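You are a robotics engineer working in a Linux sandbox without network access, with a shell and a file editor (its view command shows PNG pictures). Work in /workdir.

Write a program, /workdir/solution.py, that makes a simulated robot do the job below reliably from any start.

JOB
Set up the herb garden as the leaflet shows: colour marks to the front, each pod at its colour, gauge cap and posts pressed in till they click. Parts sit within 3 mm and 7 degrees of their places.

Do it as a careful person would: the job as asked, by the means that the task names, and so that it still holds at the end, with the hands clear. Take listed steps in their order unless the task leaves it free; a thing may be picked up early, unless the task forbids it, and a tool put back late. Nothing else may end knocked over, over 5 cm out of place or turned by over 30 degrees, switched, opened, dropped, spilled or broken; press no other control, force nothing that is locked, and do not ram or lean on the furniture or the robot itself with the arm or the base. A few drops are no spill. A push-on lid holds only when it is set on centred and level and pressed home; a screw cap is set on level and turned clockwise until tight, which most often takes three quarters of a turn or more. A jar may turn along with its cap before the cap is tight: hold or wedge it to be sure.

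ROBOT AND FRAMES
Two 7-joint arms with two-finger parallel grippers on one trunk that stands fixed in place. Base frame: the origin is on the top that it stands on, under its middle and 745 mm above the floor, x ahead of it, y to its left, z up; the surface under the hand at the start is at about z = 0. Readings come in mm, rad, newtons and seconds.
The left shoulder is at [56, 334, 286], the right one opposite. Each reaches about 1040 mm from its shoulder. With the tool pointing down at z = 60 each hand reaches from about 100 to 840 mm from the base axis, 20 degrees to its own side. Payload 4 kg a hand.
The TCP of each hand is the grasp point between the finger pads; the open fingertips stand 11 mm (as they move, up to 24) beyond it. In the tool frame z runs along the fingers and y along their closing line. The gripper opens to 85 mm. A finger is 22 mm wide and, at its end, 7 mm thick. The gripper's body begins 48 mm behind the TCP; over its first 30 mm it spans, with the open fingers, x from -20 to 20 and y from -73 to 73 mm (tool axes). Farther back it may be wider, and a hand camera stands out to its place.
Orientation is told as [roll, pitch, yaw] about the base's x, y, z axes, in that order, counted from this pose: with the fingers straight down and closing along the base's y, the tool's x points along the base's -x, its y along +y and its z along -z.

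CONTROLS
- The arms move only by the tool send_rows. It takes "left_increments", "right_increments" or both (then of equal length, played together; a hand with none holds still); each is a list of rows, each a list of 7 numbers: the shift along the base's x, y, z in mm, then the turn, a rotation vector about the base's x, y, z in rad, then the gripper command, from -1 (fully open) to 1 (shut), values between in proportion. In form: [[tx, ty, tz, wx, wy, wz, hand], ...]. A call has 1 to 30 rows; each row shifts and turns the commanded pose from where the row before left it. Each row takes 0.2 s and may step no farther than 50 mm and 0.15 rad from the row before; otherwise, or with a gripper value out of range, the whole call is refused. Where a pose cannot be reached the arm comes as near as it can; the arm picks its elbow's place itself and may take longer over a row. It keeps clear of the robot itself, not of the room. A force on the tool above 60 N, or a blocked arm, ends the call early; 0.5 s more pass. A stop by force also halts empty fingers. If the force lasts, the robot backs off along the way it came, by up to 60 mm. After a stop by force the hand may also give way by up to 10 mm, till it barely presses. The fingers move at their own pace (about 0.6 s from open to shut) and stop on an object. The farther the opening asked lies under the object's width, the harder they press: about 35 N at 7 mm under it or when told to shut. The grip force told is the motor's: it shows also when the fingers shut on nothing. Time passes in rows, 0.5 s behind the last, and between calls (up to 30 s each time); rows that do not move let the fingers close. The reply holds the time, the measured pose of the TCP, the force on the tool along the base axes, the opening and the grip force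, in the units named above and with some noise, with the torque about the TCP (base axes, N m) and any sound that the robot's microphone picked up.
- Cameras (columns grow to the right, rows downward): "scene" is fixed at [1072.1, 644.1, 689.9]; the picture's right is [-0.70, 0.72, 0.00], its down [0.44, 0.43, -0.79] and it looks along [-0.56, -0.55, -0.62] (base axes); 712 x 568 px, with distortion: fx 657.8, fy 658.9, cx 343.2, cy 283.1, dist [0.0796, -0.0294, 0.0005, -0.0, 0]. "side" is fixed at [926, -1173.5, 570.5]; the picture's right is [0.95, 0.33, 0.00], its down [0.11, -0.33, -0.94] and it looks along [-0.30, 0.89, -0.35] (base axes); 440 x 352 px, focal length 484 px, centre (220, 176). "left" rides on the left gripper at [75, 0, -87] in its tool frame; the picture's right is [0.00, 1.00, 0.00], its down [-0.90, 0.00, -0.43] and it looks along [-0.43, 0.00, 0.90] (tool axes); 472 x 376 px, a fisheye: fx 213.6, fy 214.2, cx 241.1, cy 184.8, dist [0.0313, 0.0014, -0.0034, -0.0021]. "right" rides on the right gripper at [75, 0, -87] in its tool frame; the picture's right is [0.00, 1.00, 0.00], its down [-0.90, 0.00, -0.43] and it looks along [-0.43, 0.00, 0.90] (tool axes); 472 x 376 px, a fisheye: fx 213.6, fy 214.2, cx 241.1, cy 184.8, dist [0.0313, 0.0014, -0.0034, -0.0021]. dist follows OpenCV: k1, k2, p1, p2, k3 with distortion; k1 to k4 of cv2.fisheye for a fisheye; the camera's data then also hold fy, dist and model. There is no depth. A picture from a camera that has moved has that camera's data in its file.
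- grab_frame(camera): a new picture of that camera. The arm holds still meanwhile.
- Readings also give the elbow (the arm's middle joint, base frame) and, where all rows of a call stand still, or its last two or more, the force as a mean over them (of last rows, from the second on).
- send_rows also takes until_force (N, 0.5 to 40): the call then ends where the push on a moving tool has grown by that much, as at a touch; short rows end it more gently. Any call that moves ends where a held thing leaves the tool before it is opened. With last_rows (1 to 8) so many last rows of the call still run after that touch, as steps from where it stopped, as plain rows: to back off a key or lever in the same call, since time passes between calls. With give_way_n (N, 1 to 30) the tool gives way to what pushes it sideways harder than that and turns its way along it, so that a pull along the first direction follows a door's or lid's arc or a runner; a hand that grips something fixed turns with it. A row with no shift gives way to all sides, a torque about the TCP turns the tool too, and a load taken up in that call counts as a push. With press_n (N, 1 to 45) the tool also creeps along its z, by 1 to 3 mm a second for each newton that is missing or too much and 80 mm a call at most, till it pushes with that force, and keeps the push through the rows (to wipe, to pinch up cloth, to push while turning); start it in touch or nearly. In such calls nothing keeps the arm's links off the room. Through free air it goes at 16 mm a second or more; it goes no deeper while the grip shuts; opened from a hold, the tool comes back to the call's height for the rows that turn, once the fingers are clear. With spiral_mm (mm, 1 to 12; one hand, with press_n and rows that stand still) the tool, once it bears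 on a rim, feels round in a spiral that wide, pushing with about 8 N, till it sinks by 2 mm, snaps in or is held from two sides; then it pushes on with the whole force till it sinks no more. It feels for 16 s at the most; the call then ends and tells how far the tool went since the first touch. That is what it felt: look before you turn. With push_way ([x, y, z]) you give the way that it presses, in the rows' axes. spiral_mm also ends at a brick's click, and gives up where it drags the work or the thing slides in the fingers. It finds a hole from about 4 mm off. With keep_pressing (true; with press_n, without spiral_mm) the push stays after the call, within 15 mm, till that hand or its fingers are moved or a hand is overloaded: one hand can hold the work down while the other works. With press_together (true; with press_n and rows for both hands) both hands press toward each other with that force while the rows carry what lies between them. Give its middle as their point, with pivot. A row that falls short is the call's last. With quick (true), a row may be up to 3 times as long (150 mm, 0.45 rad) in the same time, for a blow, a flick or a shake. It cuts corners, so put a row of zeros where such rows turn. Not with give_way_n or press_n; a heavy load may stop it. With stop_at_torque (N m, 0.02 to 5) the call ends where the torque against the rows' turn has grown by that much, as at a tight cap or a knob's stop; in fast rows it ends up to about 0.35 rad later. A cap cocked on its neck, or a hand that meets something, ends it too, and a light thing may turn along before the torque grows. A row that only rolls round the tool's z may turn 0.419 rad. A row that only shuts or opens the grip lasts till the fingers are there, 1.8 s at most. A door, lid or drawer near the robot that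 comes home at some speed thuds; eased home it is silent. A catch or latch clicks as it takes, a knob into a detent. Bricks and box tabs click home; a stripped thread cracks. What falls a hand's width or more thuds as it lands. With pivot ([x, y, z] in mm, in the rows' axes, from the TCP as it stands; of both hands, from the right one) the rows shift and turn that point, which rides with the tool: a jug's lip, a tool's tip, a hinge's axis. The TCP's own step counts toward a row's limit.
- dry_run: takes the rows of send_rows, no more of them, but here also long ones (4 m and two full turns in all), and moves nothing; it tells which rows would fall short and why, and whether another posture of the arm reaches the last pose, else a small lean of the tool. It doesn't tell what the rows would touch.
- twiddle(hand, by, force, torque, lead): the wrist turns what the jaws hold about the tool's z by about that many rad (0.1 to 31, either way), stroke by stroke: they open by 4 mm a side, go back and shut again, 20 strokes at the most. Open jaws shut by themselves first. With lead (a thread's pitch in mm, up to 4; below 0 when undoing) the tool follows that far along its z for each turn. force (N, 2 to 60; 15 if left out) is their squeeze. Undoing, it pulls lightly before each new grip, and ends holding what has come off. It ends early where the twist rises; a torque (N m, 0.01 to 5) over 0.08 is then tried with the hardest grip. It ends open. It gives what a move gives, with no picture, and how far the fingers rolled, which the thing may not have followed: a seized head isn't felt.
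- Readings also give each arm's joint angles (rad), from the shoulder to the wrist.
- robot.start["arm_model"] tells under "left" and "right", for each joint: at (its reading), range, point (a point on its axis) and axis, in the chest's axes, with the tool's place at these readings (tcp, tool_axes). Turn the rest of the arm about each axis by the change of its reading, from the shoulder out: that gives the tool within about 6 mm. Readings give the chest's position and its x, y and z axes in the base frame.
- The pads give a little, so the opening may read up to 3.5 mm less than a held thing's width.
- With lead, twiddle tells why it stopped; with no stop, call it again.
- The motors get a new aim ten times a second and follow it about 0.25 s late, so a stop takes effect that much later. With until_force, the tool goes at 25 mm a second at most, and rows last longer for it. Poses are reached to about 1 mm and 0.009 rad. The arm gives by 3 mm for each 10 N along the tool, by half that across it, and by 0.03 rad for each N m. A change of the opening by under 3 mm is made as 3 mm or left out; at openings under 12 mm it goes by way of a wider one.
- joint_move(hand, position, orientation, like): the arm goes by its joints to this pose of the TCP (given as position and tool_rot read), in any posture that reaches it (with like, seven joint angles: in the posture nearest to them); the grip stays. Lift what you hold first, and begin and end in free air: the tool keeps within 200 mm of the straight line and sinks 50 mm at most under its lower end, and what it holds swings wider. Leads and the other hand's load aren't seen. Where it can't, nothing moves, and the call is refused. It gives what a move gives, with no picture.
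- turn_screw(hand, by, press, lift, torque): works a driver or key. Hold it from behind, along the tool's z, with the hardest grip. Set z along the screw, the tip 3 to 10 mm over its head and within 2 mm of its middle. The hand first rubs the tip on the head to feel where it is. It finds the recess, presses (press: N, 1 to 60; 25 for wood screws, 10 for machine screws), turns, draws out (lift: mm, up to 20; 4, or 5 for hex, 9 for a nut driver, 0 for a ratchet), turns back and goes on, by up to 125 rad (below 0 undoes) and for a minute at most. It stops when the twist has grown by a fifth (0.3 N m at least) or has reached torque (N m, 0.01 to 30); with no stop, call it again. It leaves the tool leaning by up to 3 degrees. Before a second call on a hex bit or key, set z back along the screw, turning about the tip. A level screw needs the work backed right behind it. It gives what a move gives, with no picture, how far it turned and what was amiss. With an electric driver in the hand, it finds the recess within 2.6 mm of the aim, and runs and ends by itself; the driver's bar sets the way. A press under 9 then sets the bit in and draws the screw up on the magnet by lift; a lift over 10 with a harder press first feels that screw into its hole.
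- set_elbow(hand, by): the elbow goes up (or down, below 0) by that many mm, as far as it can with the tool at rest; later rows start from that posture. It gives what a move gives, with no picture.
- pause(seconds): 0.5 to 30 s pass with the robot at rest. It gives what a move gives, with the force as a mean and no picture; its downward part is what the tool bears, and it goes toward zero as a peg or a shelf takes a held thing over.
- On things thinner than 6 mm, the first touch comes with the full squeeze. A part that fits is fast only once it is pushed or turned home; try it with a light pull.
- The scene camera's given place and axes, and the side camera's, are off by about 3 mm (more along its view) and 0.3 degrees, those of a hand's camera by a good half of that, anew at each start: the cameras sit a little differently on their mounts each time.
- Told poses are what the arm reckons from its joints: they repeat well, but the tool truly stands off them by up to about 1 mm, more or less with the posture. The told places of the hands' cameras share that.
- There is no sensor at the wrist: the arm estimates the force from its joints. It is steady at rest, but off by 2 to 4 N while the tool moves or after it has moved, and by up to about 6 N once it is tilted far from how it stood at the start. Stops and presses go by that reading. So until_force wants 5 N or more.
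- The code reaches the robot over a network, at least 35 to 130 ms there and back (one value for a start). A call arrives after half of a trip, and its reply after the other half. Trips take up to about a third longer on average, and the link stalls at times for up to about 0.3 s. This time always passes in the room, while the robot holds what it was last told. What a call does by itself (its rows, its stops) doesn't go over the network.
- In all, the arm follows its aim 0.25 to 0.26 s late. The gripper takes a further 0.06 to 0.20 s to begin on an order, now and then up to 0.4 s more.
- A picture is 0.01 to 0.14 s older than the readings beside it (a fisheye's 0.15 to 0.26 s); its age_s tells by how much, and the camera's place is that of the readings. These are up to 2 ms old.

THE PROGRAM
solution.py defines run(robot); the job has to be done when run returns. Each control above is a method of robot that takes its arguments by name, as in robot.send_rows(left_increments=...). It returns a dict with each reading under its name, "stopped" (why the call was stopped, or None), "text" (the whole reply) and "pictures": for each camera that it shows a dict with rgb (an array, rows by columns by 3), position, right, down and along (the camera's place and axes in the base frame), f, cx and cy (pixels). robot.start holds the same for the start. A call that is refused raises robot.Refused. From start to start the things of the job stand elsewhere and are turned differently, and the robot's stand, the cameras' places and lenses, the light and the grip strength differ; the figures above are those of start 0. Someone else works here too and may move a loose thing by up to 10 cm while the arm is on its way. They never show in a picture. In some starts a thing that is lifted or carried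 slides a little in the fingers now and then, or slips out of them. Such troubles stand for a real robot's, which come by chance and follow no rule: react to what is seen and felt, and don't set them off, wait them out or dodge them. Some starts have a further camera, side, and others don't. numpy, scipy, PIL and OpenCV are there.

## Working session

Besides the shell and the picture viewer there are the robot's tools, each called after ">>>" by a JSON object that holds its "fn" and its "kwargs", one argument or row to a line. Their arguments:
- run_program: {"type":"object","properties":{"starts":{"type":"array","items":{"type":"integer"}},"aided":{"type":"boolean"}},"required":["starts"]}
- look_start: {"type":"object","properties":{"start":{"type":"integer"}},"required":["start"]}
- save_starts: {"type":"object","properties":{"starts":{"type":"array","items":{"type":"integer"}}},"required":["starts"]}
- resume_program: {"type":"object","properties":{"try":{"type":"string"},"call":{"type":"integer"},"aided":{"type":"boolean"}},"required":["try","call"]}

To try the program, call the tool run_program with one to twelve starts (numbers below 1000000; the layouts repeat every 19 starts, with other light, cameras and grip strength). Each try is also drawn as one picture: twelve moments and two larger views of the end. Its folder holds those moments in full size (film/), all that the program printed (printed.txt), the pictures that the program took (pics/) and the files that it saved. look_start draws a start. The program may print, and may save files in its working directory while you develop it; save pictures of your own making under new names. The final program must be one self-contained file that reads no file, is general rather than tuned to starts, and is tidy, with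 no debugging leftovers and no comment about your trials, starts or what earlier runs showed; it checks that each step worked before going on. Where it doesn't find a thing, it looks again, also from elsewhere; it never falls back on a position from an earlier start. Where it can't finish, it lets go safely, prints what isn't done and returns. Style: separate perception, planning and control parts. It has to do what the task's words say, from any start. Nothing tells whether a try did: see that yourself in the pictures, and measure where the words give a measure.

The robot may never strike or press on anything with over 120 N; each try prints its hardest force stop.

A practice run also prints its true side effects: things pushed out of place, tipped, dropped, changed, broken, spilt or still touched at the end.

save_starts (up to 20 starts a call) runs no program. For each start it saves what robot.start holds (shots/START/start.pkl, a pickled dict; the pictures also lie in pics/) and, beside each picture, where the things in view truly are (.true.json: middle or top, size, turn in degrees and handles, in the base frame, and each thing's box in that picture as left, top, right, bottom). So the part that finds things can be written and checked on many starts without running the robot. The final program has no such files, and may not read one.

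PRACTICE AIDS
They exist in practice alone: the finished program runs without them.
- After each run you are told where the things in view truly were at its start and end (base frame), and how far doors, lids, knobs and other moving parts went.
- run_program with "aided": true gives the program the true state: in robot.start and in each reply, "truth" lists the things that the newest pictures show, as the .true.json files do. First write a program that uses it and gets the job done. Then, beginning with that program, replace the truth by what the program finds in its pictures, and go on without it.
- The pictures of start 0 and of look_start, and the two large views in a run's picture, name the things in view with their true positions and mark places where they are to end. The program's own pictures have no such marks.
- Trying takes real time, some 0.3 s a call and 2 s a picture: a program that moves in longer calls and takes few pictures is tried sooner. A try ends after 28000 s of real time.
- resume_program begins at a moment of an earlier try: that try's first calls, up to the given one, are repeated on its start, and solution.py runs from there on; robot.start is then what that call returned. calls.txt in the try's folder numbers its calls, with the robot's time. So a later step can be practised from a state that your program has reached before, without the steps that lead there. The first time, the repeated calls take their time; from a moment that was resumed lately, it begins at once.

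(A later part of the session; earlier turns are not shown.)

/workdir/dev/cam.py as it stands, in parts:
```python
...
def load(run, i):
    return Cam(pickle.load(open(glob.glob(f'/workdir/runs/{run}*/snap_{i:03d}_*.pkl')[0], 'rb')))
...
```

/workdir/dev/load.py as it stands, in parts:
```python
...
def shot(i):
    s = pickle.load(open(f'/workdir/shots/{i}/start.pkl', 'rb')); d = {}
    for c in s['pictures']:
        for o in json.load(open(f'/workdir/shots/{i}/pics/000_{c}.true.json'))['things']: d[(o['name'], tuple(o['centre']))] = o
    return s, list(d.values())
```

```bash
cd /workdir; cat src/30_view.py src/40_search.py
```

```text
# ---------------------------------------------------------------------------
# Perception: pictures
# ---------------------------------------------------------------------------

class View:
    """One picture with its camera. `mount` corrects the camera's told pose."""

    def __init__(self, picture, mount=np.eye(4)):
        left, _, right = np.linalg.svd(np.array([picture["right"], picture["down"], picture["along"]], float).T)
        self.told = make_pose(picture["position"], left @ right)
        self.pose = self.told @ mount
        self.focal = np.array([picture["f"], picture.get("fy", picture["f"])], float)
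        self.centre = np.array([picture["cx"], picture["cy"]], float)
        self.dist = np.array(picture.get("dist", np.zeros(5)), float)
        self.fisheye = picture.get("model") == "fisheye"
        self.image = cv2.GaussianBlur(np.asarray(picture["rgb"], np.float32), (0, 0), 0.6)
        self.size = np.array(self.image.shape[1::-1])
        self.free = np.zeros(self.image.shape[:2], np.uint8)
        self.free[3:-3, 3:-3] = 1
        if self.fisheye:
            rows, columns = np.indices(self.free.shape)
            self.free[np.hypot(columns - self.size[0] / 2, rows - self.size[1] / 2) > 0.53 * self.size[0]] = 0
        self.wood = np.zeros(3, np.float32)
        self._maps = {}

    @property
    def eye(self):
        return self.pose[:3, 3]

    def project(self, points):
        local = (points - self.eye) @ self.pose[:3, :3]
        flat, depth, k = local[..., :2], local[..., 2:], self.dist
        if self.fisheye:
            radius = np.linalg.norm(flat, axis=-1, keepdims=True) + 1e-9
            angle = np.minimum(np.arctan2(radius, depth), 1.5)
            square = angle * angle
            bent = angle * (1 + square * (k[0] + square * (k[1] + square * (k[2] + square * k[3]))))
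            return flat / radius * bent * self.focal + self.centre
        flat = flat / np.maximum(depth, 1.0)
        square = np.minimum((flat * flat).sum(-1, keepdims=True), 1.5)
        tangential = 2 * flat * (flat @ k[[3, 2]])[..., None] + square * k[[3, 2]]
        return (flat * (1 + square * (k[0] + square * (k[1] + square * k[4]))) + tangential) * self.focal + self.centre

    def at(self, layer, pixels):
        """The values of a picture-sized layer at the nearest pixels."""
        index = np.clip(np.rint(pixels), 0, self.size - 1).astype(np.intp)
        return layer[index[..., 1], index[..., 0]]

    def shows(self, pixels):
        return self.at(self.free, pixels) > 0

    def hide(self, corners, margin=2):
        """Takes the convex body with these corners out of the picture."""
        spans = corners[:, None, None] + (corners - corners[:, None])[:, :, None] * np.linspace(0, 0.5, 4)[:, None]
        hull = cv2.convexHull(np.rint(self.project(spans.reshape(-1, 3))).clip(-5000, 5000).astype(np.int32))
        cv2.fillConvexPoly(self.free, hull, 0)
        cv2.polylines(self.free, [hull], True, 0, 2 * margin)

    def cached(self, key, compute):
        if key not in self._maps:
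            self._maps[key] = compute()
        return self._maps[key]

    def log_colours(self):
        """Per pixel: log brightness, log red over green, log blue over green."""
        def compute():
            log = np.log(cv2.GaussianBlur(self.image, (0, 0), 0.7) + 3)
            return np.dstack([log.mean(2), log[..., 0] - log[..., 1], log[..., 2] - log[..., 1]])
        return self.cached("log", compute)

    def edge_tensor(self, blur):
        """Per pixel: the xx, xy and yy products of the colour gradient, relative to the brightness."""
        def compute():
            smooth = cv2.GaussianBlur(self.image, (0, 0), blur)
            scale = (1 + blur) / 16 / (smooth.mean(2, keepdims=True) + DARK_LEVEL)
            gx, gy = (cv2.Sobel(smooth, cv2.CV_32F, *order) * scale for order in ((1, 0), (0, 1)))
            return np.dstack([(gx * gx).mean(2), (gx * gy).mean(2), (gy * gy).mean(2)])
        return self.cached(("tensor", blur), compute)


# ---------------------------------------------------------------------------
# Perception: fitting a shape's edges to pictures
# ---------------------------------------------------------------------------

DARK_LEVEL = 30.0       # added to the brightness, so that grain in the dark makes no edges
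CLEAR_EDGE = 0.025      # relative contrast per pixel of an edge that is plain to see
RAY_STEPS = np.geomspace(1.0, 120.0, 16)


def sample_loop(loop, eye, spacing):
    """Points and directions along a closed line, `spacing` rad apart as seen from the eye."""
    ends = np.roll(loop, -1, 0)
    pieces = np.linspace(0, 1, 9)[:-1, None] if len(loop) < 12 else np.zeros((1, 1))
    starts = (loop[:, None] + (ends - loop)[:, None] * pieces).reshape(-1, 3)
    steps = np.roll(starts, -1, 0) - starts
    sight = unit(starts - eye)
    arc = np.r_[0, np.cumsum(np.linalg.norm(np.roll(sight, -1, 0) - sight, axis=1))]
    count = max(12, int(arc[-1] / spacing))
    place = np.interp((np.arange(count) + 0.5) / count * arc[-1], arc, np.arange(len(arc)))
    index = np.minimum(place.astype(int), len(starts) - 1)
    return starts[index] + steps[index] * (place - index)[:, None], unit(steps[index])


def silhouette(solid, eye):
    """The solid's outline from the eye, anticlockwise like the lines drawn on a top face."""
    sight = unit(solid.vertices - eye)
    ahead = unit(sight.mean(0))
    for _ in range(20):
        ahead = unit(ahead + 0.1 * sight[np.argmin(sight @ ahead)] * ((sight @ ahead).min() < 0.2))
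    across = unit(np.cross(ahead, np.eye(3)[np.argmin(np.abs(ahead))]))
    flat = np.stack([sight @ across, sight @ np.cross(across, ahead)], 1) / np.maximum(sight @ ahead, 1e-3)[:, None]
    return solid.vertices[cv2.convexHull(1000 * flat.astype(np.float32), returnPoints=False)[:, 0]]


class Outline:
    """The edges of a shape at a pose that one view should show, as points in the base frame."""

    def __init__(self, shape, pose, view, others=(), spacing=3.0):
        eye = transform(inverse(pose), view.eye)
        loops = [(silhouette(solid, eye), solid.tone, None) for solid in shape.solids if solid.tone is not None]
        loops += [(loop, tone, loop[0, 2]) for loop, tone in shape.lines]
        points, tangents, tones = [], [], []
        for loop, tone, height in loops:
            along, direction = sample_loop(loop, eye, spacing / view.focal[0])
            points.append(along)
            tangents.append(direction)
            tones.append(np.full(len(along), tone if height is None or eye[2] > height else 0))
        points, tangents, tones = np.vstack(points), np.vstack(tangents), np.concatenate(tones)
        rays = points[:, None] + unit(eye - points)[:, None] * RAY_STEPS[:, None]
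        keep = shape.distance(rays).min(1) > -0.4
        points = transform(pose, points)
        keep &= view.shows(view.project(points))
        for other in others:
            keep[keep] = ~other.hides(points[keep], view.eye)
        self.view, self.points, self.tones = view, points[keep], tones[keep]
        self.pixels = view.project(self.points)
        direction = unit(view.project(self.points + 0.1 * tangents[keep] @ pose[:3, :3].T) - self.pixels)
        self.outward = np.stack([-direction[:, 1], direction[:, 0]], 1)

    def score(self, offsets, blur):
        """For each shift of the shape: how well the picture's edges follow the outline (about 0 to 1)."""
        pixels = self.view.project(self.points + offsets[:, None])
        xx, xy, yy = np.moveaxis(self.view.at(self.view.edge_tensor(blur), pixels), -1, 0)
        nx, ny = self.outward.T
        across = np.sqrt(np.maximum(nx * nx * xx + 2 * nx * ny * xy + ny * ny * yy, 0))
        along = np.sqrt(np.maximum(xx + yy - across * across, 0))
        agreement = (across - along) / (across + along + CLEAR_EDGE)
        return (agreement * self.view.shows(pixels)).sum(1)

    def match(self, reach):
        """For each point: the outward offset (px) of the likeliest edge within reach, and its weight."""
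        offsets = np.arange(-reach - 1.5, reach + 1.6, 0.5)
        sideways = self.outward[:, ::-1] * [1, -1]
        probes = self.pixels[:, None] + self.outward[:, None] * offsets[:, None]
        profile = 0
        for side in (-1, 0, 1):
            where = (probes + side * sideways[:, None]).astype(np.float32)
            profile = profile + cv2.remap(self.view.image, where, None, cv2.INTER_CUBIC, None, cv2.BORDER_REPLICATE) / 3
        slope = profile[:, :-2] - profile[:, 2:]
        size = np.sqrt((slope * slope).mean(2))
        contrast = size / (profile[:, 1:-1].mean(2) + DARK_LEVEL)
        contrast *= np.where(slope[..., 1:].sum(2) * self.tones[:, None] < 0, 0.25, 1.0)
        before, here, after = size[:, :-2], size[:, 1:-1], size[:, 2:]
        merit = (contrast / (contrast + 2 * CLEAR_EDGE))[:, 1:-1]
        merit *= (here >= before) & (here > after) & self.view.shows(probes[:, 2:-2])
        places = offsets[2:-2] + 0.25 * (before - after) / np.minimum(before - 2 * here + after, -1e-6)
        best = np.argmax(merit * np.exp(-0.5 * (offsets[2:-2] / reach) ** 2), axis=1)[:, None]
        weight = np.take_along_axis(merit, best, 1)[:, 0]
        return np.where(weight > 0, np.take_along_axis(places, best, 1)[:, 0], 0), weight

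    def gradient(self):
        """Outward motion in the picture (px) for each mm that a point moves along the base's axes."""
        moved = self.view.project(self.points[:, None] + 0.01 * np.eye(3)) - self.pixels[:, None]
        return (moved * self.outward[:, None]).sum(2) / 0.01


@dataclass
class Fit:
    pose: np.ndarray
    support: float      # share of the outline that lies on an edge
    count: int          # points of the outline in view


def fit_shape(shape, pose, views, freedom, others=(), frame=None, reaches=(4, 3, 2, 1.5, 1.5), mount_freedom=None):
    """Moves the shape till its outline lies on the pictures' edges.

    `freedom` is how far it is expected to shift and turn, along the axes and
    about the origin of `frame`. With `mount_freedom` the mount of the views'
    common camera is adjusted as well, in the views themselves.
    """
    frame = make_pose(pose[:3, 3]) if frame is None else frame
    axes, pivot = frame[:3, :3], frame[:3, 3]
    spread = np.r_[freedom, 0.12, np.full(6, 1e-9) if mount_freedom is None else mount_freedom]
    total, start, told = np.zeros(13), pose, [view.pose for view in views]
    support, count = 0.0, 0
    for reach in reaches:
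        rows, gaps, weights = [], [], []
        for view in views:
            outline = Outline(shape, pose, view, others)
            if len(outline.points) == 0:
                continue
            gap, weight = outline.match(reach)
            slope, camera = outline.gradient(), view.pose[:3, :3]
            rows.append(np.c_[slope @ axes, np.cross(outline.points - pivot - axes @ total[:3], slope) @ axes,
                              np.where(outline.tones == 0, 1, outline.tones),
                              -slope @ camera, -np.cross(outline.points - view.eye, slope) @ camera] * spread)
            gaps.append(gap)
            weights.append(weight)
        if not rows:
            return Fit(pose, 0.0, 0)
        rows, gaps, weights = np.vstack(rows), np.concatenate(gaps), np.concatenate(weights)
        gaps, count = gaps - rows[:, 6] * total[6] / spread[6], len(gaps)
        step = np.zeros(13)
        for tolerance in np.geomspace(reach / 1.5, reach / 4, 6):
            trust = weights ** 2 / (1 + ((gaps - rows @ step) / tolerance) ** 2) ** 2 * 40 / np.sqrt(count)
            step = np.linalg.solve(rows.T @ (rows * trust[:, None]) + np.eye(13), rows.T @ (trust * gaps) - total / spread)
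        support = float(np.mean((np.abs(gaps - rows @ step) < 0.7) & (weights > 0.15)))
        total += step * spread
        pose = frame @ make_pose(total[:3], turn(total[3:6])) @ inverse(frame) @ start
        if mount_freedom is not None:
            for view, before in zip(views, told):
                view.pose = before @ make_pose(total[7:10], turn(total[10:]))
    return Fit(pose, support, count)


# ---------------------------------------------------------------------------
# Perception: colours, and the search for things
# ---------------------------------------------------------------------------

# log(red / green) and log(blue / green), counted from those of the wooden top
HUES = {"green": (-0.75, -0.35), "red": (0.70, 0.19), "purple": (0.18, 0.80), "yellow": (-0.06, -0.69),
        "orange": (0.40, -0.58), "blue": (-0.35, 0.50), "pale": (-0.23, 0.29)}
POD_COLOURS = ("green", "purple", "yellow", "red")
WORK_AREA = ((-100.0, 900.0), (-860.0, 860.0))


def ramp(value, low, high):
    return np.clip((value - low) / (high - low), 0, 1)


def wood_colour(view, middle):
    """The colour of the wooden top in this camera, taken round a point on it."""
    spots = lattice(np.arange(-300, 300, 10), np.arange(-300, 300, 10), (0,)) + [*middle[:2], 0]
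    pixels = view.project(spots)
    colours = view.at(view.log_colours(), pixels[view.shows(pixels)])
    colours = colours[(colours[:, 1] - colours[:, 2] > 0.45) & (colours[:, 0] > 3.5)]
    return np.median(colours, axis=0) if len(colours) > 20 else np.float32([4.7, 0.29, -0.4])


def likeness(view, colour):
    """Per pixel, from 0 to 1: how much it looks like the named colour."""
    def compute():
        relative = view.log_colours() - view.wood
        light, hue = relative[..., 0], relative[..., 1:]
        if colour == "dark":
            return ramp(light, -0.7, -1.2) * ramp(hue[..., 1], 0.55, 0.4)
        aim = np.array(HUES[colour])
        share = hue @ aim / (aim @ aim)
        aside = np.linalg.norm(hue - share[..., None] * aim, axis=2)
        if colour == "pale":
            return ramp(share, 0.35, 0.65) * ramp(share, 1.55, 1.3) * ramp(aside, 0.2, 0.1) * ramp(light, -0.6, -0.2)
        if colour == "blue":
            return ramp(share, 0.7, 0.85) * ramp(aside, 0.2, 0.1) * ramp(light, -1.5, -1.0)
        return ramp(share, 0.3, 0.65) * ramp(aside, 0.3, 0.15) * ramp(light, -1.5, -1.0)
    return view.cached(colour, lambda: compute().astype(np.float32))


def seen_colour(views, colour, points):
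    """How far the views that show the points agree that they have the colour; NaN if none shows them."""
    total, seen = np.zeros(points.shape[:-1]), np.zeros(points.shape[:-1])
    least = np.ones(points.shape[:-1])
    for view in views:
        pixels = view.project(points)
        shown, value = view.shows(pixels), view.at(likeness(view, colour), pixels)
        total += value * shown
        seen += shown
        least = np.where(shown, np.minimum(least, value), least)
    return np.where(seen > 0, (total / np.maximum(seen, 1) + least) / 2, np.nan)


def slab(length, width, z, x=0.0, y=0.0):
    return lattice(np.linspace(-length, length, int(length / 8) + 2) / 2 + x,
                   np.linspace(-width, width, int(width / 8) + 2) / 2 + y, (z,))


def rim(length, width, z):
    points = slab(length, width, z)
    return points[(np.abs(points[:, 0]) > length / 2 - 1) | (np.abs(points[:, 1]) > width / 2 - 1)]


def disc(radius, z):
    return np.vstack([circle(radius, z, count=10), circle(radius / 2, z, count=5)])


def leaflet_pattern():
    rows = [(z, z * np.tan(LEAFLET_LEAN)) for z in (15, 90, 165, 240)]
    pattern = [("pale", 0.25, slab(410, 0, z, 0, y)) for z, y in rows]
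    pattern += [("pale", -0.15, lattice((-245, -230, 230, 245), (y,), (z,))) for z, y in rows]
    return pattern + [("pale", -0.4, slab(410, 0, 0, 0, -16)), ("pale", -0.3, slab(410, 0, 290, 0, 151))]


def pod_pattern(colour):
    return [(colour, 1, disc(10, 54)), (colour, -1, circle(24, 54, count=12))]


# A pattern lists level sets of points of a standing thing that should (weight
# above 0) or should not (below 0) have a colour.
TANK_PATTERN = [("pale", 0.6, rim(316, 100, 70)), ("pale", 0.4, slab(316, 100, 30)), ("pale", -0.8, rim(354, 136, 70))]
DECK_PATTERN = ([("pale", 0.6, slab(250, 16, 8, 0, 34)), ("pale", -0.3, rim(285, 121, 8)),
                 ("pale", -0.4, np.vstack([disc(10, 8) + [x, 0, 0] for x in HOLE_XS]))]
                + [(colour, 0.6, np.vstack([slab(24, 6, 8, x, MARK_Y) for x in HOLE_XS])) for colour in POD_COLOURS])
LAMP_PATTERN = [("pale", 1, slab(310, 32, 20)), ("pale", -0.9, rim(350, 76, 20))]
FLOAT_PATTERN = [("orange", 0.5, disc(5, 90)), ("orange", 0.5, disc(5, 77)), ("orange", -1, circle(17, 90, count=12))]
CAP_PATTERN = [("orange", 1, disc(11, 45)), ("orange", -1, circle(26, 45, count=12))]
BASKET_PATTERN = [("dark", 0.6, disc(16, 43)), ("dark", 0.4, disc(10, 12)), ("dark", -0.7, circle(30, 43, count=12))]
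DOME_PATTERN = [("pale", 0.6, disc(16, 32)), ("pale", 0.4, disc(16, 12)), ("pale", -0.7, circle(33, 28, count=12))]


def pattern_score(views, pattern, pose):
    scores = [seen_colour(views, colour, transform(pose, points)) for colour, _, points in pattern]
    return sum(weight * np.nansum(score) / max(np.isfinite(score).sum(), 1)
               for (_, weight, _), score in zip(pattern, scores))


def scan(views, pattern, floor, area=WORK_AREA, turning=False, count=6, cell=4.0):
    """The poses, standing at the height `floor`, where the pattern suits the pictures best."""
    xs, ys = np.arange(*area[0], cell), np.arange(*area[1], cell)
    layers = []
    for colour, _, points in pattern:
        spots = lattice(xs, ys, (floor + points[0, 2],)).reshape(len(xs), len(ys), 3)
        layers.append(np.nan_to_num(seen_colour(views, colour, spots)).astype(np.float32))
    half = int(max(np.hypot(*points[:, :2].T).max() for _, _, points in pattern) / cell) + 1
    best, best_yaw = np.full(layers[0].shape, -np.inf), np.zeros(layers[0].shape)
    for yaw in np.radians(np.arange(0, 360, 4)) if turning else [0.0]:
        score = 0
        for layer, (_, weight, points) in zip(layers, pattern):
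            kernel = np.zeros((2 * half + 1,) * 2, np.float32)
            index = np.rint(points @ turn(UP * yaw).T / cell).astype(int) + half
            np.add.at(kernel, (index[:, 0], index[:, 1]), weight / len(points))
            score = score + cv2.filter2D(layer, -1, kernel, borderType=cv2.BORDER_CONSTANT)
        best_yaw[score > best] = yaw
        best = np.maximum(best, score)
    best = best + 1e-3 * ndimage.gaussian_filter(best, 2)
    peaks = np.argwhere((best == ndimage.maximum_filter(best, int(36 / cell) | 1)) & (best > 0.1))
    peaks = peaks[np.argsort(-best[tuple(peaks.T)])[:count]]
    return [(best[i, j], level_pose(xs[i], ys[j], floor, best_yaw[i, j])) for i, j in peaks]


def slide_to_edges(shape, pose, views, span, step, others=(), yaws=(0.0,)):
    """Tries level shifts within `span` and the given turns; gives the best edge score and its pose."""
    steps = np.arange(-span, span + step / 2, step)
    offsets, results = lattice(steps, steps, (0,)), []
    for yaw in yaws:
        turned = make_pose(pose[:3, 3], turn(UP * yaw) @ pose[:3, :3])
        score, count = np.zeros(len(offsets)), 0
        for view in views:
            per_mm = view.focal[0] / np.linalg.norm(view.eye - pose[:3, 3])
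            outline = Outline(shape, turned, view, others, spacing=max(3.0, shape.radius * per_mm / 12))
            if len(outline.points):
                score += outline.score(offsets, 0.6 if step * per_mm < 2 else 1.3)
                count += len(outline.points)
        best = np.argmax(score - 1e-3 * np.linalg.norm(offsets, axis=1))
        results.append((score[best] / max(count, 10), shifted(turned, offsets[best])))
    return max(results, key=lambda result: result[0])
```

```bash
cd /workdir; cat dev/load.py dev/scan_test.py dev/base.py; ls runs runs/003_start0 runs/004_start0 | head -120
```

```text
import sys,pickle,glob,time,json
for f in sorted(glob.glob('/workdir/src/[0-9]*.py')): exec(compile(open(f).read(),f,'exec'))
np.set_printoptions(precision=2,suppress=True,linewidth=200)
def overlay(shape,pose,v,size=360,others=(),pad=6):
    o=Outline(shape,pose,v,others)
    if len(o.pixels)==0: return np.zeros((size,size,3),np.uint8)
    gap,w=o.match(1.5)
    lo,hi=o.pixels.min(0)-pad,o.pixels.max(0)+pad; c=(lo+hi)/2; s=size/(hi-lo).max()
    A=np.array([[s,0,size/2-s*c[0]],[0,s,size/2-s*c[1]]])
    im=cv2.warpAffine((255*(v.image[...,::-1].clip(0,255)/255)**0.7*(0.6+0.4*v.free[...,None])).astype(np.uint8),A,(size,size),flags=cv2.INTER_CUBIC)
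    for p,g,ww in zip(o.pixels,gap,w):
        q=(p*s+A[:,2]); cv2.circle(im,(int(q[0]*16),int(q[1]*16)),16,(0,255,0) if abs(g)<.7 and ww>.15 else (0,0,255),-1,cv2.LINE_AA,4)
    return im
def sheet(ims,cols,name='/workdir/tmp/a.png'):
    ims=list(ims)
    while len(ims)%cols: ims.append(ims[0]*0)
    cv2.imwrite(name,np.vstack([np.hstack(ims[i:i+cols]) for i in range(0,len(ims),cols)]))
def shot(i):
    s = pickle.load(open(f'/workdir/shots/{i}/start.pkl', 'rb')); d = {}
    for c in s['pictures']:
        for o in json.load(open(f'/workdir/shots/{i}/pics/000_{c}.true.json'))['things']: d[(o['name'], tuple(o['centre']))] = o
    return s, list(d.values())
exec(open('dev/load.py').read())
def start_views(s):
    vs=[]; T={h:make_pose(s[h+'_position'],Rotation.from_euler('xyz',s[h+'_tool_rot']).as_matrix()@FINGERS_DOWN) for h in('left','right')}
    mid=(T['left'][:3,3]+T['right'][:3,3])/2
    for n,p in s['pictures'].items():
        v=View(p)
        for h in T:
            if n==h:
                for b in hand_blocks(85): v.hide(transform(T[h],b))
            elif n not in T:
                v.hide(transform(T[h],lattice((-25,25),(-75,75),(12,-100)))); v.hide(transform(T[h],lattice((-55,95),(-45,45),(-85,-360))))
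        v.wood=wood_colour(v,mid); vs.append(v)
    return vs
if __name__=='__main__':
  for i in range(19):
    s,th=shot(i); vs=start_views(s); t=time.time(); out=[]
    for name,pat,fl,turning in [('herb garden tank',TANK_PATTERN,0,1),('planting deck',DECK_PATTERN,12,1),('grow lamp',LAMP_PATTERN,18,1),('level float',FLOAT_PATTERN,4,0),('pod basket',BASKET_PATTERN,4,0),('pod dome',DOME_PATTERN,4,0)]+[(n+' pod',pod_pattern(c),4,0) for n,c in zip(('basil','chive','dill','chilli'),POD_COLOURS)]:
        r=scan(vs,pat,fl,turning=turning,count=10); tr=[o for o in th if o['name']==name]
        good=[(sc,min(np.linalg.norm(p[:2,3]-o['centre'][:2]) for o in tr)) for sc,p in r]
        g=[x for x in good if x[1]<14]; b=[x for x in good if x[1]>=14]
        out.append(f"{name.replace('pod','').split()[-1][:4]} {'' if len(g)==len(tr) else 'MISS'}{min([x[0] for x in g],default=0)*100:.0f}/{max([x[0] for x in b],default=0)*100:.0f} e{max([x[1] for x in g],default=0):.0f}")
    r=scan(vs,leaflet_pattern(),0,turning=True,count=2); r2=scan(vs,CAP_PATTERN,4,count=2)
    print(i,' | '.join(out),'leaf',[(round(a,2),p[:2,3].astype(int).tolist(),int(np.degrees(yaw_of(p)))) for a,p in r[:1]],round(r[1][0],2),'cap',[round(a,2) for a,p in r2],round(time.time()-t))
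import numpy as np, cv2, pickle, os, time
from scipy.spatial.transform import Rotation as Rot
R0 = np.diag([-1.0, 1.0, -1.0])
def rmat(rpy): return Rot.from_euler('xyz', rpy).as_matrix() @ R0
class Ex:
    def __init__(s, robot):
        s.r = robot; s.last = robot.start; s.n = 0
        s.grip = {h: -1.0 for h in ('left', 'right')}
        s.cmd = {h: (np.array(robot.start[h + '_position'], float), rmat(robot.start[h + '_tool_rot'])) for h in ('left', 'right')}
    def pose(s, h): return np.array(s.last[h + '_position'], float), rmat(s.last[h + '_tool_rot'])
    def rows(s, h, p, rpy, step=45, astep=0.14):
        p0, Rc = s.pose(h)
        s.target = (np.array(p, float), rmat(rpy))
        R = rmat(rpy); d = np.array(p) - p0
        w = Rot.from_matrix(R @ Rc.T).as_rotvec()
        n = max(1, int(np.ceil(max(np.linalg.norm(d) / step, np.linalg.norm(w) / astep))))
        return [[*(d / n), *(w / n), s.grip[h]]] * n
    def send(s, h, rows, **kw):
        for i in range(0, len(rows), 30):
            s.last = s.r.send_rows(**{h + '_increments': [[float(x) for x in r] for r in rows[i:i + 30]]}, **kw)
            if s.last['stopped']: print('STOPPED', s.last['stopped']); break
        return s.last
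    def go(s, h, p, rpy, step=45, **kw):
        r = s.send(h, s.rows(h, p, rpy, step), **kw)
        q, Q = s.pose(h)
        print('go', h, np.round(p, 1), np.round(rpy, 2), 'err', np.round(q - p, 1), np.round(Rot.from_matrix(Q @ rmat(rpy).T).as_rotvec() * 1000), 'F', r[h + '_wrist_force'], 'open', r[h+'_opening'], r[h+'_grip_force'])
        return r
    def hand(s, h, g, n=1):
        s.grip[h] = g
        r = s.send(h, [[0, 0, 0, 0, 0, 0, g]] * n)
        print('hand', h, g, r[h + '_opening'], r[h + '_grip_force'])
        return r
    def snap(s, cam, tag):
        r = s.r.grab_frame(camera=cam)
        p = dict(r['pictures'][cam]); p['reply'] = {k: v for k, v in r.items() if k != 'pictures'}
        pickle.dump(p, open(f'snap_{s.n:03d}_{tag}.pkl', 'wb')); s.n += 1
        return p
def thing(st, name): return [t for t in st['truth'] if t['name'] == name] 
runs:
002_start13
003_start0
004_start0
005_start0

runs/003_start0:
calls.txt
film
film.png
pics
printed.txt
snap_000_deck_hi.pkl
snap_001_deck.pkl
snap_002_deck.pkl
snap_003_deck.pkl
snap_004_cap.pkl
snap_005_lamp.pkl
snap_006_tank.pkl
snap_007_tank.pkl
snap_008_tank.pkl
snap_009_tank.pkl
snap_010_tank.pkl
snap_011_tank.pkl
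snap_012_leaf.pkl
snap_013_leaf.pkl
snap_014_leaf.pkl
snap_015_leaf.pkl
snap_016_tray.pkl
snap_017_tray.pkl
snap_018_tray.pkl
snap_019_basket.pkl
snap_020_pod.pkl
snap_021_dome.pkl
snap_022_sidev.pkl
snap_023_sidev.pkl
snap_024_sidev.pkl
snap_025_posts.pkl
snap_026_posts.pkl
solution.py

runs/004_start0:
calls.txt
film
film.png
pics
printed.txt
snap_000_grip_x.pkl
snap_001_grip.pkl
snap_002_grip_y.pkl
snap_003_half.pkl
snap_004_shut.pkl
snap_005_grip_shut.pkl
snap_006_grip_40.pkl
snap_007_basket_held.pkl
snap_008_basket.pkl
snap_009_basket.pkl
snap_010_pod_held.pkl
snap_011_pod.pkl
snap_012_pod.pkl
snap_013_dome_held.pkl
snap_014_dome.pkl
snap_015_dome.pkl
snap_016_post_held.pkl
snap_017_post.pkl
snap_018_post.pkl
snap_019_float_held.pkl
snap_020_float.pkl
snap_021_float.pkl
snap_022_cap_held.pkl
snap_023_cap.pkl
snap_024_cap.pkl
snap_025_deck_held.pkl
snap_026_deck.pkl
snap_027_deck.pkl
snap_028_lamp_held.pkl
snap_029_lamp.pkl
snap_030_lamp.pkl
snap_031_lamp.pkl
snap_032_lamp.pkl
solution.py
```

```bash
cd /workdir; ls runs/005_start0 runs/002_start13 start0/pics shots/0 shots/0/pics; cat runs/005_start0/printed.txt | tail -40; cat dev/ex3.py dev/cam.py dev/mont.py
```

```text
runs/002_start13:
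pics

runs/005_start0:
calls.txt
film
film.png
log.txt
pics
printed.txt
solution.py

shots/0:
pics
start.pkl

shots/0/pics:
000_left.json
000_left.png
000_left.true.json
000_right.json
000_right.png
000_right.true.json
000_scene.json
000_scene.png
000_scene.true.json
000_side.json
000_side.png
000_side.true.json

start0/pics:
000_left.json
000_left.png
000_right.json
000_right.png
000_scene.json
000_scene.png
000_side.json
000_side.png
STOPPED stopped in row 6 (right hand): the force on the tool changed by as much as was asked; the commanded pose now lies on the row's line, as far along as the tool got
def run(robot):
    e = Ex(robot); H = np.pi / 2; h = 'right'
    f = open('log.txt', 'w')
    np.set_printoptions(precision=2, suppress=True)
    def err(p, rpy):
        q, Q = e.pose(h); return np.r_[np.array(p) - q, Rot.from_matrix(rmat(rpy) @ Q.T).as_rotvec()]
    def show(tag, d): print(tag, d[:3], np.round(d[3:] * 1000), e.last[h + '_wrist_force'], e.last['time_s'], file=f)
    for p, rpy in [([520, -100, 300], [0, 0, -H]), ([560, -20, 150], [0, 0, -2.5]), ([500, -300, 130], [0, 0, -3])]:
        e.send(h, e.rows(h, p, rpy)); show('move', err(p, rpy))
        e.send(h, [[0] * 6 + [-1]]); show(' still', err(p, rpy))
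        for k in range(4):
            e.send(h, [[*err(p, rpy), -1]]); show(' fix', err(p, rpy))
    for k in range(8):
        e.send(h, [[0.3, 0, 0, 0, 0, 0.002, -1]]); show(' creep', err(p, rpy))
    for k in range(8):
        e.send(h, [[-0.3, 0, 0, 0, 0, -0.002, -1]]); show(' back', err(p, rpy))
    for k in range(5):
        e.send(h, [[0, 0, -8, 0, 0, 0, -1]]); show(' down', err(p, rpy))
    r = robot.dry_run(right_increments=[[400, 0, 0, 0, 0, 0, -1]]); print({k: v for k, v in r.items() if k != 'pictures'}, file=f)
    r = robot.dry_run(right_increments=[[40, 0, 0, 0, 0, 1, -1]]); print({k: v for k, v in r.items() if k != 'pictures'}, file=f)
    r = e.send(h, [[0, 0, -10, 0, 0, 0, -1]] * 9, until_force=8); show('touch', err(p, rpy)); print(r['stopped'], [k for k in r if k not in robot.start], file=f)
    e.send(h, [[0] * 6 + [-1]] * 2); show(' still', err(p, rpy)); print(e.last['text'], file=f)
    e.send(h, [[0, 0, 20, 0, 0, 0, -1]]); show(' up20', err(p, rpy))
import numpy as np, cv2, pickle, glob
class Cam:
    def __init__(s, p):
        s.rgb = p['rgb']; s.c = np.array(p['position'], float)
        s.R = np.array([p['right'], p['down'], p['along']], float)
        u, _, vt = np.linalg.svd(s.R); s.R = u @ vt
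        s.f = np.array([p['f'], p.get('fy', p['f'])]); s.pp = np.array([p['cx'], p['cy']])
        s.k = np.array(p.get('dist', np.zeros(5)), float); s.fish = p.get('model') == 'fisheye'
        s.reply = p.get('reply')
    def proj(s, P):
        q = (np.asarray(P, float) - s.c) @ s.R.T
        if s.fish:
            r = np.hypot(q[..., 0], q[..., 1]) + 1e-9; t = np.arctan2(r, q[..., 2]); t2 = t * t
            d = t * (1 + t2 * (s.k[0] + t2 * (s.k[1] + t2 * (s.k[2] + t2 * s.k[3])))) / r
            return q[..., :2] * d[..., None] * s.f + s.pp
        x, y = q[..., 0] / q[..., 2], q[..., 1] / q[..., 2]; r2 = x * x + y * y; k = s.k
        g = 1 + r2 * (k[0] + r2 * (k[1] + r2 * k[4]))
        return np.stack([x * g + 2 * k[2] * x * y + k[3] * (r2 + 2 * x * x), y * g + k[2] * (r2 + 2 * y * y) + 2 * k[3] * x * y], -1) * s.f + s.pp
    def ray(s, uv):
        m = (np.asarray(uv, float) - s.pp) / s.f
        if s.fish:
            d = np.linalg.norm(m, axis=-1) + 1e-9; t = d.copy()
            for _ in range(10):
                t2 = t * t; t = d / (1 + t2 * (s.k[0] + t2 * (s.k[1] + t2 * (s.k[2] + t2 * s.k[3]))))
            q = np.concatenate([m * (np.sin(t) / d)[..., None], np.cos(t)[..., None]], -1)
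        else:
            x = m.copy()
            for _ in range(10):
                r2 = (x * x).sum(-1, keepdims=True); x = m / (1 + r2 * (s.k[0] + r2 * s.k[1]))
            q = np.concatenate([x, np.ones(x.shape[:-1] + (1,))], -1); q /= np.linalg.norm(q, axis=-1, keepdims=True)
        return q @ s.R
    def hit(s, uv, z):
        d = s.ray(uv); return s.c + d * ((z - s.c[2]) / d[..., 2])[..., None]
    def plane(s, o, ex, ey, xr, yr, ppm):
        xs = np.arange(xr[0], xr[1], 1 / ppm); ys = np.arange(yr[1], yr[0], -1 / ppm)
        P = np.array(o) + xs[None, :, None] * np.array(ex) + ys[:, None, None] * np.array(ey)
        uv = s.proj(P).astype(np.float32)
        return cv2.remap(s.rgb, uv[..., 0], uv[..., 1], cv2.INTER_CUBIC)
def load(run, i):
    return Cam(pickle.load(open(glob.glob(f'/workdir/runs/{run}*/snap_{i:03d}_*.pkl')[0], 'rb')))
def ruled(c, o, ex, ey, xr, yr, ppm, step=10, gamma=1):
    im = c.plane(o, ex, ey, xr, yr, ppm)[..., ::-1].copy()
    if gamma != 1: im = (255 * (im / 255.) ** gamma).astype(np.uint8)
    ov = im.copy()
    for x in np.arange(np.ceil(xr[0] / step) * step, xr[1], step):
        u = int(round((x - xr[0]) * ppm)); cv2.line(ov, (u, 0), (u, im.shape[0]), (255, 255, 0), 1)
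        if x % (2 * step) == 0: cv2.putText(im, str(int(x)), (u + 1, 11), 0, 0.4, (0, 0, 255), 1); cv2.putText(ov, str(int(x)), (u + 1, 11), 0, 0.4, (0, 0, 255), 1)
    for y in np.arange(np.ceil(yr[0] / step) * step, yr[1], step):
        v = int(round((yr[1] - y) * ppm)); cv2.line(ov, (0, v), (im.shape[1], v), (255, 255, 0), 1)
        cv2.putText(im, str(int(y)), (0, v - 1), 0, 0.4, (0, 0, 255), 1); cv2.putText(ov, str(int(y)), (0, v - 1), 0, 0.4, (0, 0, 255), 1)
    return cv2.addWeighted(im, 0.72, ov, 0.28, 0)
def top(c, o, yaw, xr, yr, ppm, **k):
    a = np.radians(yaw); return ruled(c, o, [np.cos(a), np.sin(a), 0], [-np.sin(a), np.cos(a), 0], xr, yr, ppm, **k)
def front(c, xy, xr, zr, ppm, **k):
    d = np.array(xy) - c.c[:2]; d /= np.linalg.norm(d)
    return ruled(c, [*xy, 0], [d[1], -d[0], 0], [0, 0, 1], xr, zr, ppm, **k)
import json
def shot(i):
    s = pickle.load(open(f'/workdir/shots/{i}/start.pkl', 'rb')); d = {}
    for c in s['pictures']:
        for o in json.load(open(f'/workdir/shots/{i}/pics/000_{c}.true.json'))['things']: d[(o['name'], tuple(o['centre']))] = o
    return s, list(d.values())
def local(o, p):
    a = np.radians(o['yaw']); return np.array([o['centre'][0] + p[0] * np.cos(a) - p[1] * np.sin(a), o['centre'][1] + p[0] * np.sin(a) + p[1] * np.cos(a), p[2]])
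import sys, pickle, glob, cv2, numpy as np
# usage: mont.py rundir out scale cols idx... 
d, out, sc, cols = sys.argv[1], sys.argv[2], float(sys.argv[3]), int(sys.argv[4])
ims = []
for i in sys.argv[5:]:
    f = glob.glob(f'{d}/snap_{int(i):03d}_*.pkl')[0]
    p = pickle.load(open(f, 'rb'))
    im = p['rgb'][..., ::-1]
    if im.shape[0] != 376: im = cv2.resize(im, (472, 376), interpolation=cv2.INTER_AREA)
    im = cv2.resize(im, None, fx=sc, fy=sc, interpolation=cv2.INTER_CUBIC)
    cv2.putText(im, f.split('snap_')[1][:-4], (5, 18), 0, 0.6, (0, 255, 255), 2)
    ims.append(im)
while len(ims) % cols: ims.append(ims[0] * 0)
cv2.imwrite(out, np.vstack([np.hstack(ims[i:i + cols]) for i in range(0, len(ims), cols)]))
```

View /workdir/start0/pics/000_scene.png

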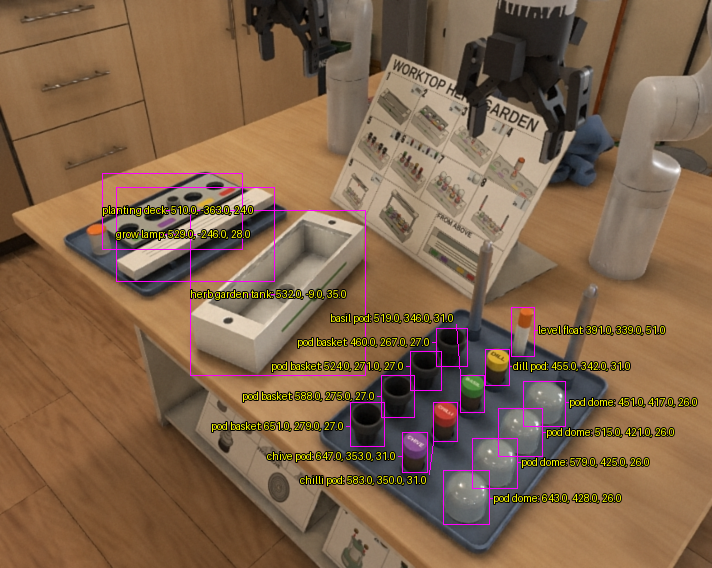

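```bash
cd /workdir; python dev/mont.py runs/004_start0 tmp/a.png 0.9 4 7 10 13 16 19 22 25 28; python dev/mont.py runs/003_start0 tmp/b.png 1.4 2 12 13 14 15; python - <<'E'
exec(open('dev/load.py').read())
for i in range(19):
    s,th=shot(i)
    o={t['name']:t for t in th}
    f=lambda n:(np.array(o[n]['centre']).astype(int).tolist(),int(o[n]['yaw'])) if n in o else None
    print(i,'tank',f('herb garden tank'),'deck',f('planting deck'),'lamp',f('grow lamp'),'float',f('level float')[0],'basil',f('basil pod')[0], list(s['pictures']))
E
```

```text
0 tank ([532, -9, 35], -165) deck ([510, -363, 24], -176) lamp ([529, -246, 28], -176) float [391, 339, 51] basil [519, 346, 31] ['scene', 'right', 'left', 'side']
1 tank ([461, -50, 35], 66) deck ([419, -448, 24], -176) lamp ([440, -331, 28], -176) float [334, 298, 51] basil [463, 301, 31] ['scene', 'right', 'left', 'side']
2 tank ([525, -80, 35], -89) deck ([494, -478, 24], 177) lamp ([528, -365, 28], 177) float [394, 253, 51] basil [523, 251, 31] ['scene', 'right', 'left', 'side']
3 tank ([483, 21, 35], -78) deck ([505, -376, 24], -179) lamp ([530, -261, 28], -179) float [402, 349, 51] basil [531, 346, 31] ['scene', 'right', 'left', 'side']
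4 tank ([517, 72, 35], 23) deck ([495, -329, 24], 174) lamp ([535, -217, 28], 174) float [392, 349, 51] basil [521, 358, 31] ['scene', 'right', 'left', 'side']
5 tank ([551, -6, 35], 110) deck ([468, -392, 24], -180) lamp ([495, -277, 28], -180) float [389, 347, 51] basil [517, 353, 31] ['scene', 'right', 'left', 'side']
6 tank ([499, 14, 35], 129) deck ([489, -395, 24], -176) lamp ([522, -253, 28], 15) float [388, 345, 51] basil [517, 345, 31] ['scene', 'right', 'left', 'side']
7 tank ([526, 151, 35], 13) deck ([491, -243, 24], -179) lamp ([516, -128, 28], -179) float [385, 448, 51] basil [514, 446, 31] ['scene', 'right', 'left', 'side']
8 tank ([560, 64, 35], -83) deck ([502, -315, 24], 178) lamp ([535, -202, 28], 178) float [388, 389, 51] basil [517, 388, 31] ['scene', 'right', 'left', 'side']
9 tank ([553, 65, 35], 23) deck ([510, -264, 24], -179) lamp ([537, -148, 28], -179) float [393, 441, 51] basil [522, 434, 31] ['scene', 'right', 'left', 'side']
10 tank ([529, 28, 35], -7) deck ([504, -347, 24], -174) lamp ([520, -229, 28], -174) float [402, 353, 51] basil [531, 361, 31] ['scene', 'right', 'left', 'side']
11 tank ([520, -17, 35], -147) deck ([501, -366, 24], -178) lamp ([524, -249, 28], -178) float [392, 327, 51] basil [521, 335, 31] ['scene', 'right', 'left', 'side']
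12 tank ([527, -27, 35], 144) deck ([467, -398, 24], 178) lamp ([500, -284, 28], 178) float [389, 323, 51] basil [518, 331, 31] ['scene', 'right', 'left', 'side']
13 tank ([535, -106, 35], 84) deck ([483, -500, 24], -177) lamp ([407, -392, 28], -3) float [388, 245, 51] basil [517, 245, 31] ['scene', 'right', 'left', 'side']
14 tank ([526, -20, 35], 12) deck ([482, -393, 24], 179) lamp ([512, -278, 28], 179) float [400, 342, 51] basil [528, 333, 31] ['scene', 'right', 'left', 'side']
15 tank ([552, 26, 35], 94) deck ([479, -385, 24], -179) lamp ([505, -270, 28], -179) float [393, 339, 51] basil [522, 340, 31] ['scene', 'right', 'left', 'side']
16 tank ([370, -380, 35], 135) deck ([88, -629, 24], 134) lamp ([190, -569, 28], 134) float [523, -25, 51] basil [617, -113, 31] ['scene', 'right', 'left', 'side']
17 tank ([493, -17, 35], 49) deck ([481, -386, 24], 178) lamp ([536, -247, 28], 5) float [393, 329, 51] basil [522, 341, 31] ['scene', 'right', 'left', 'side']
18 tank ([524, -35, 35], -161) deck ([488, -337, 24], 178) lamp ([521, -223, 28], 178) float [397, 350, 51] basil [526, 339, 31] ['scene', 'right', 'left', 'side']
```

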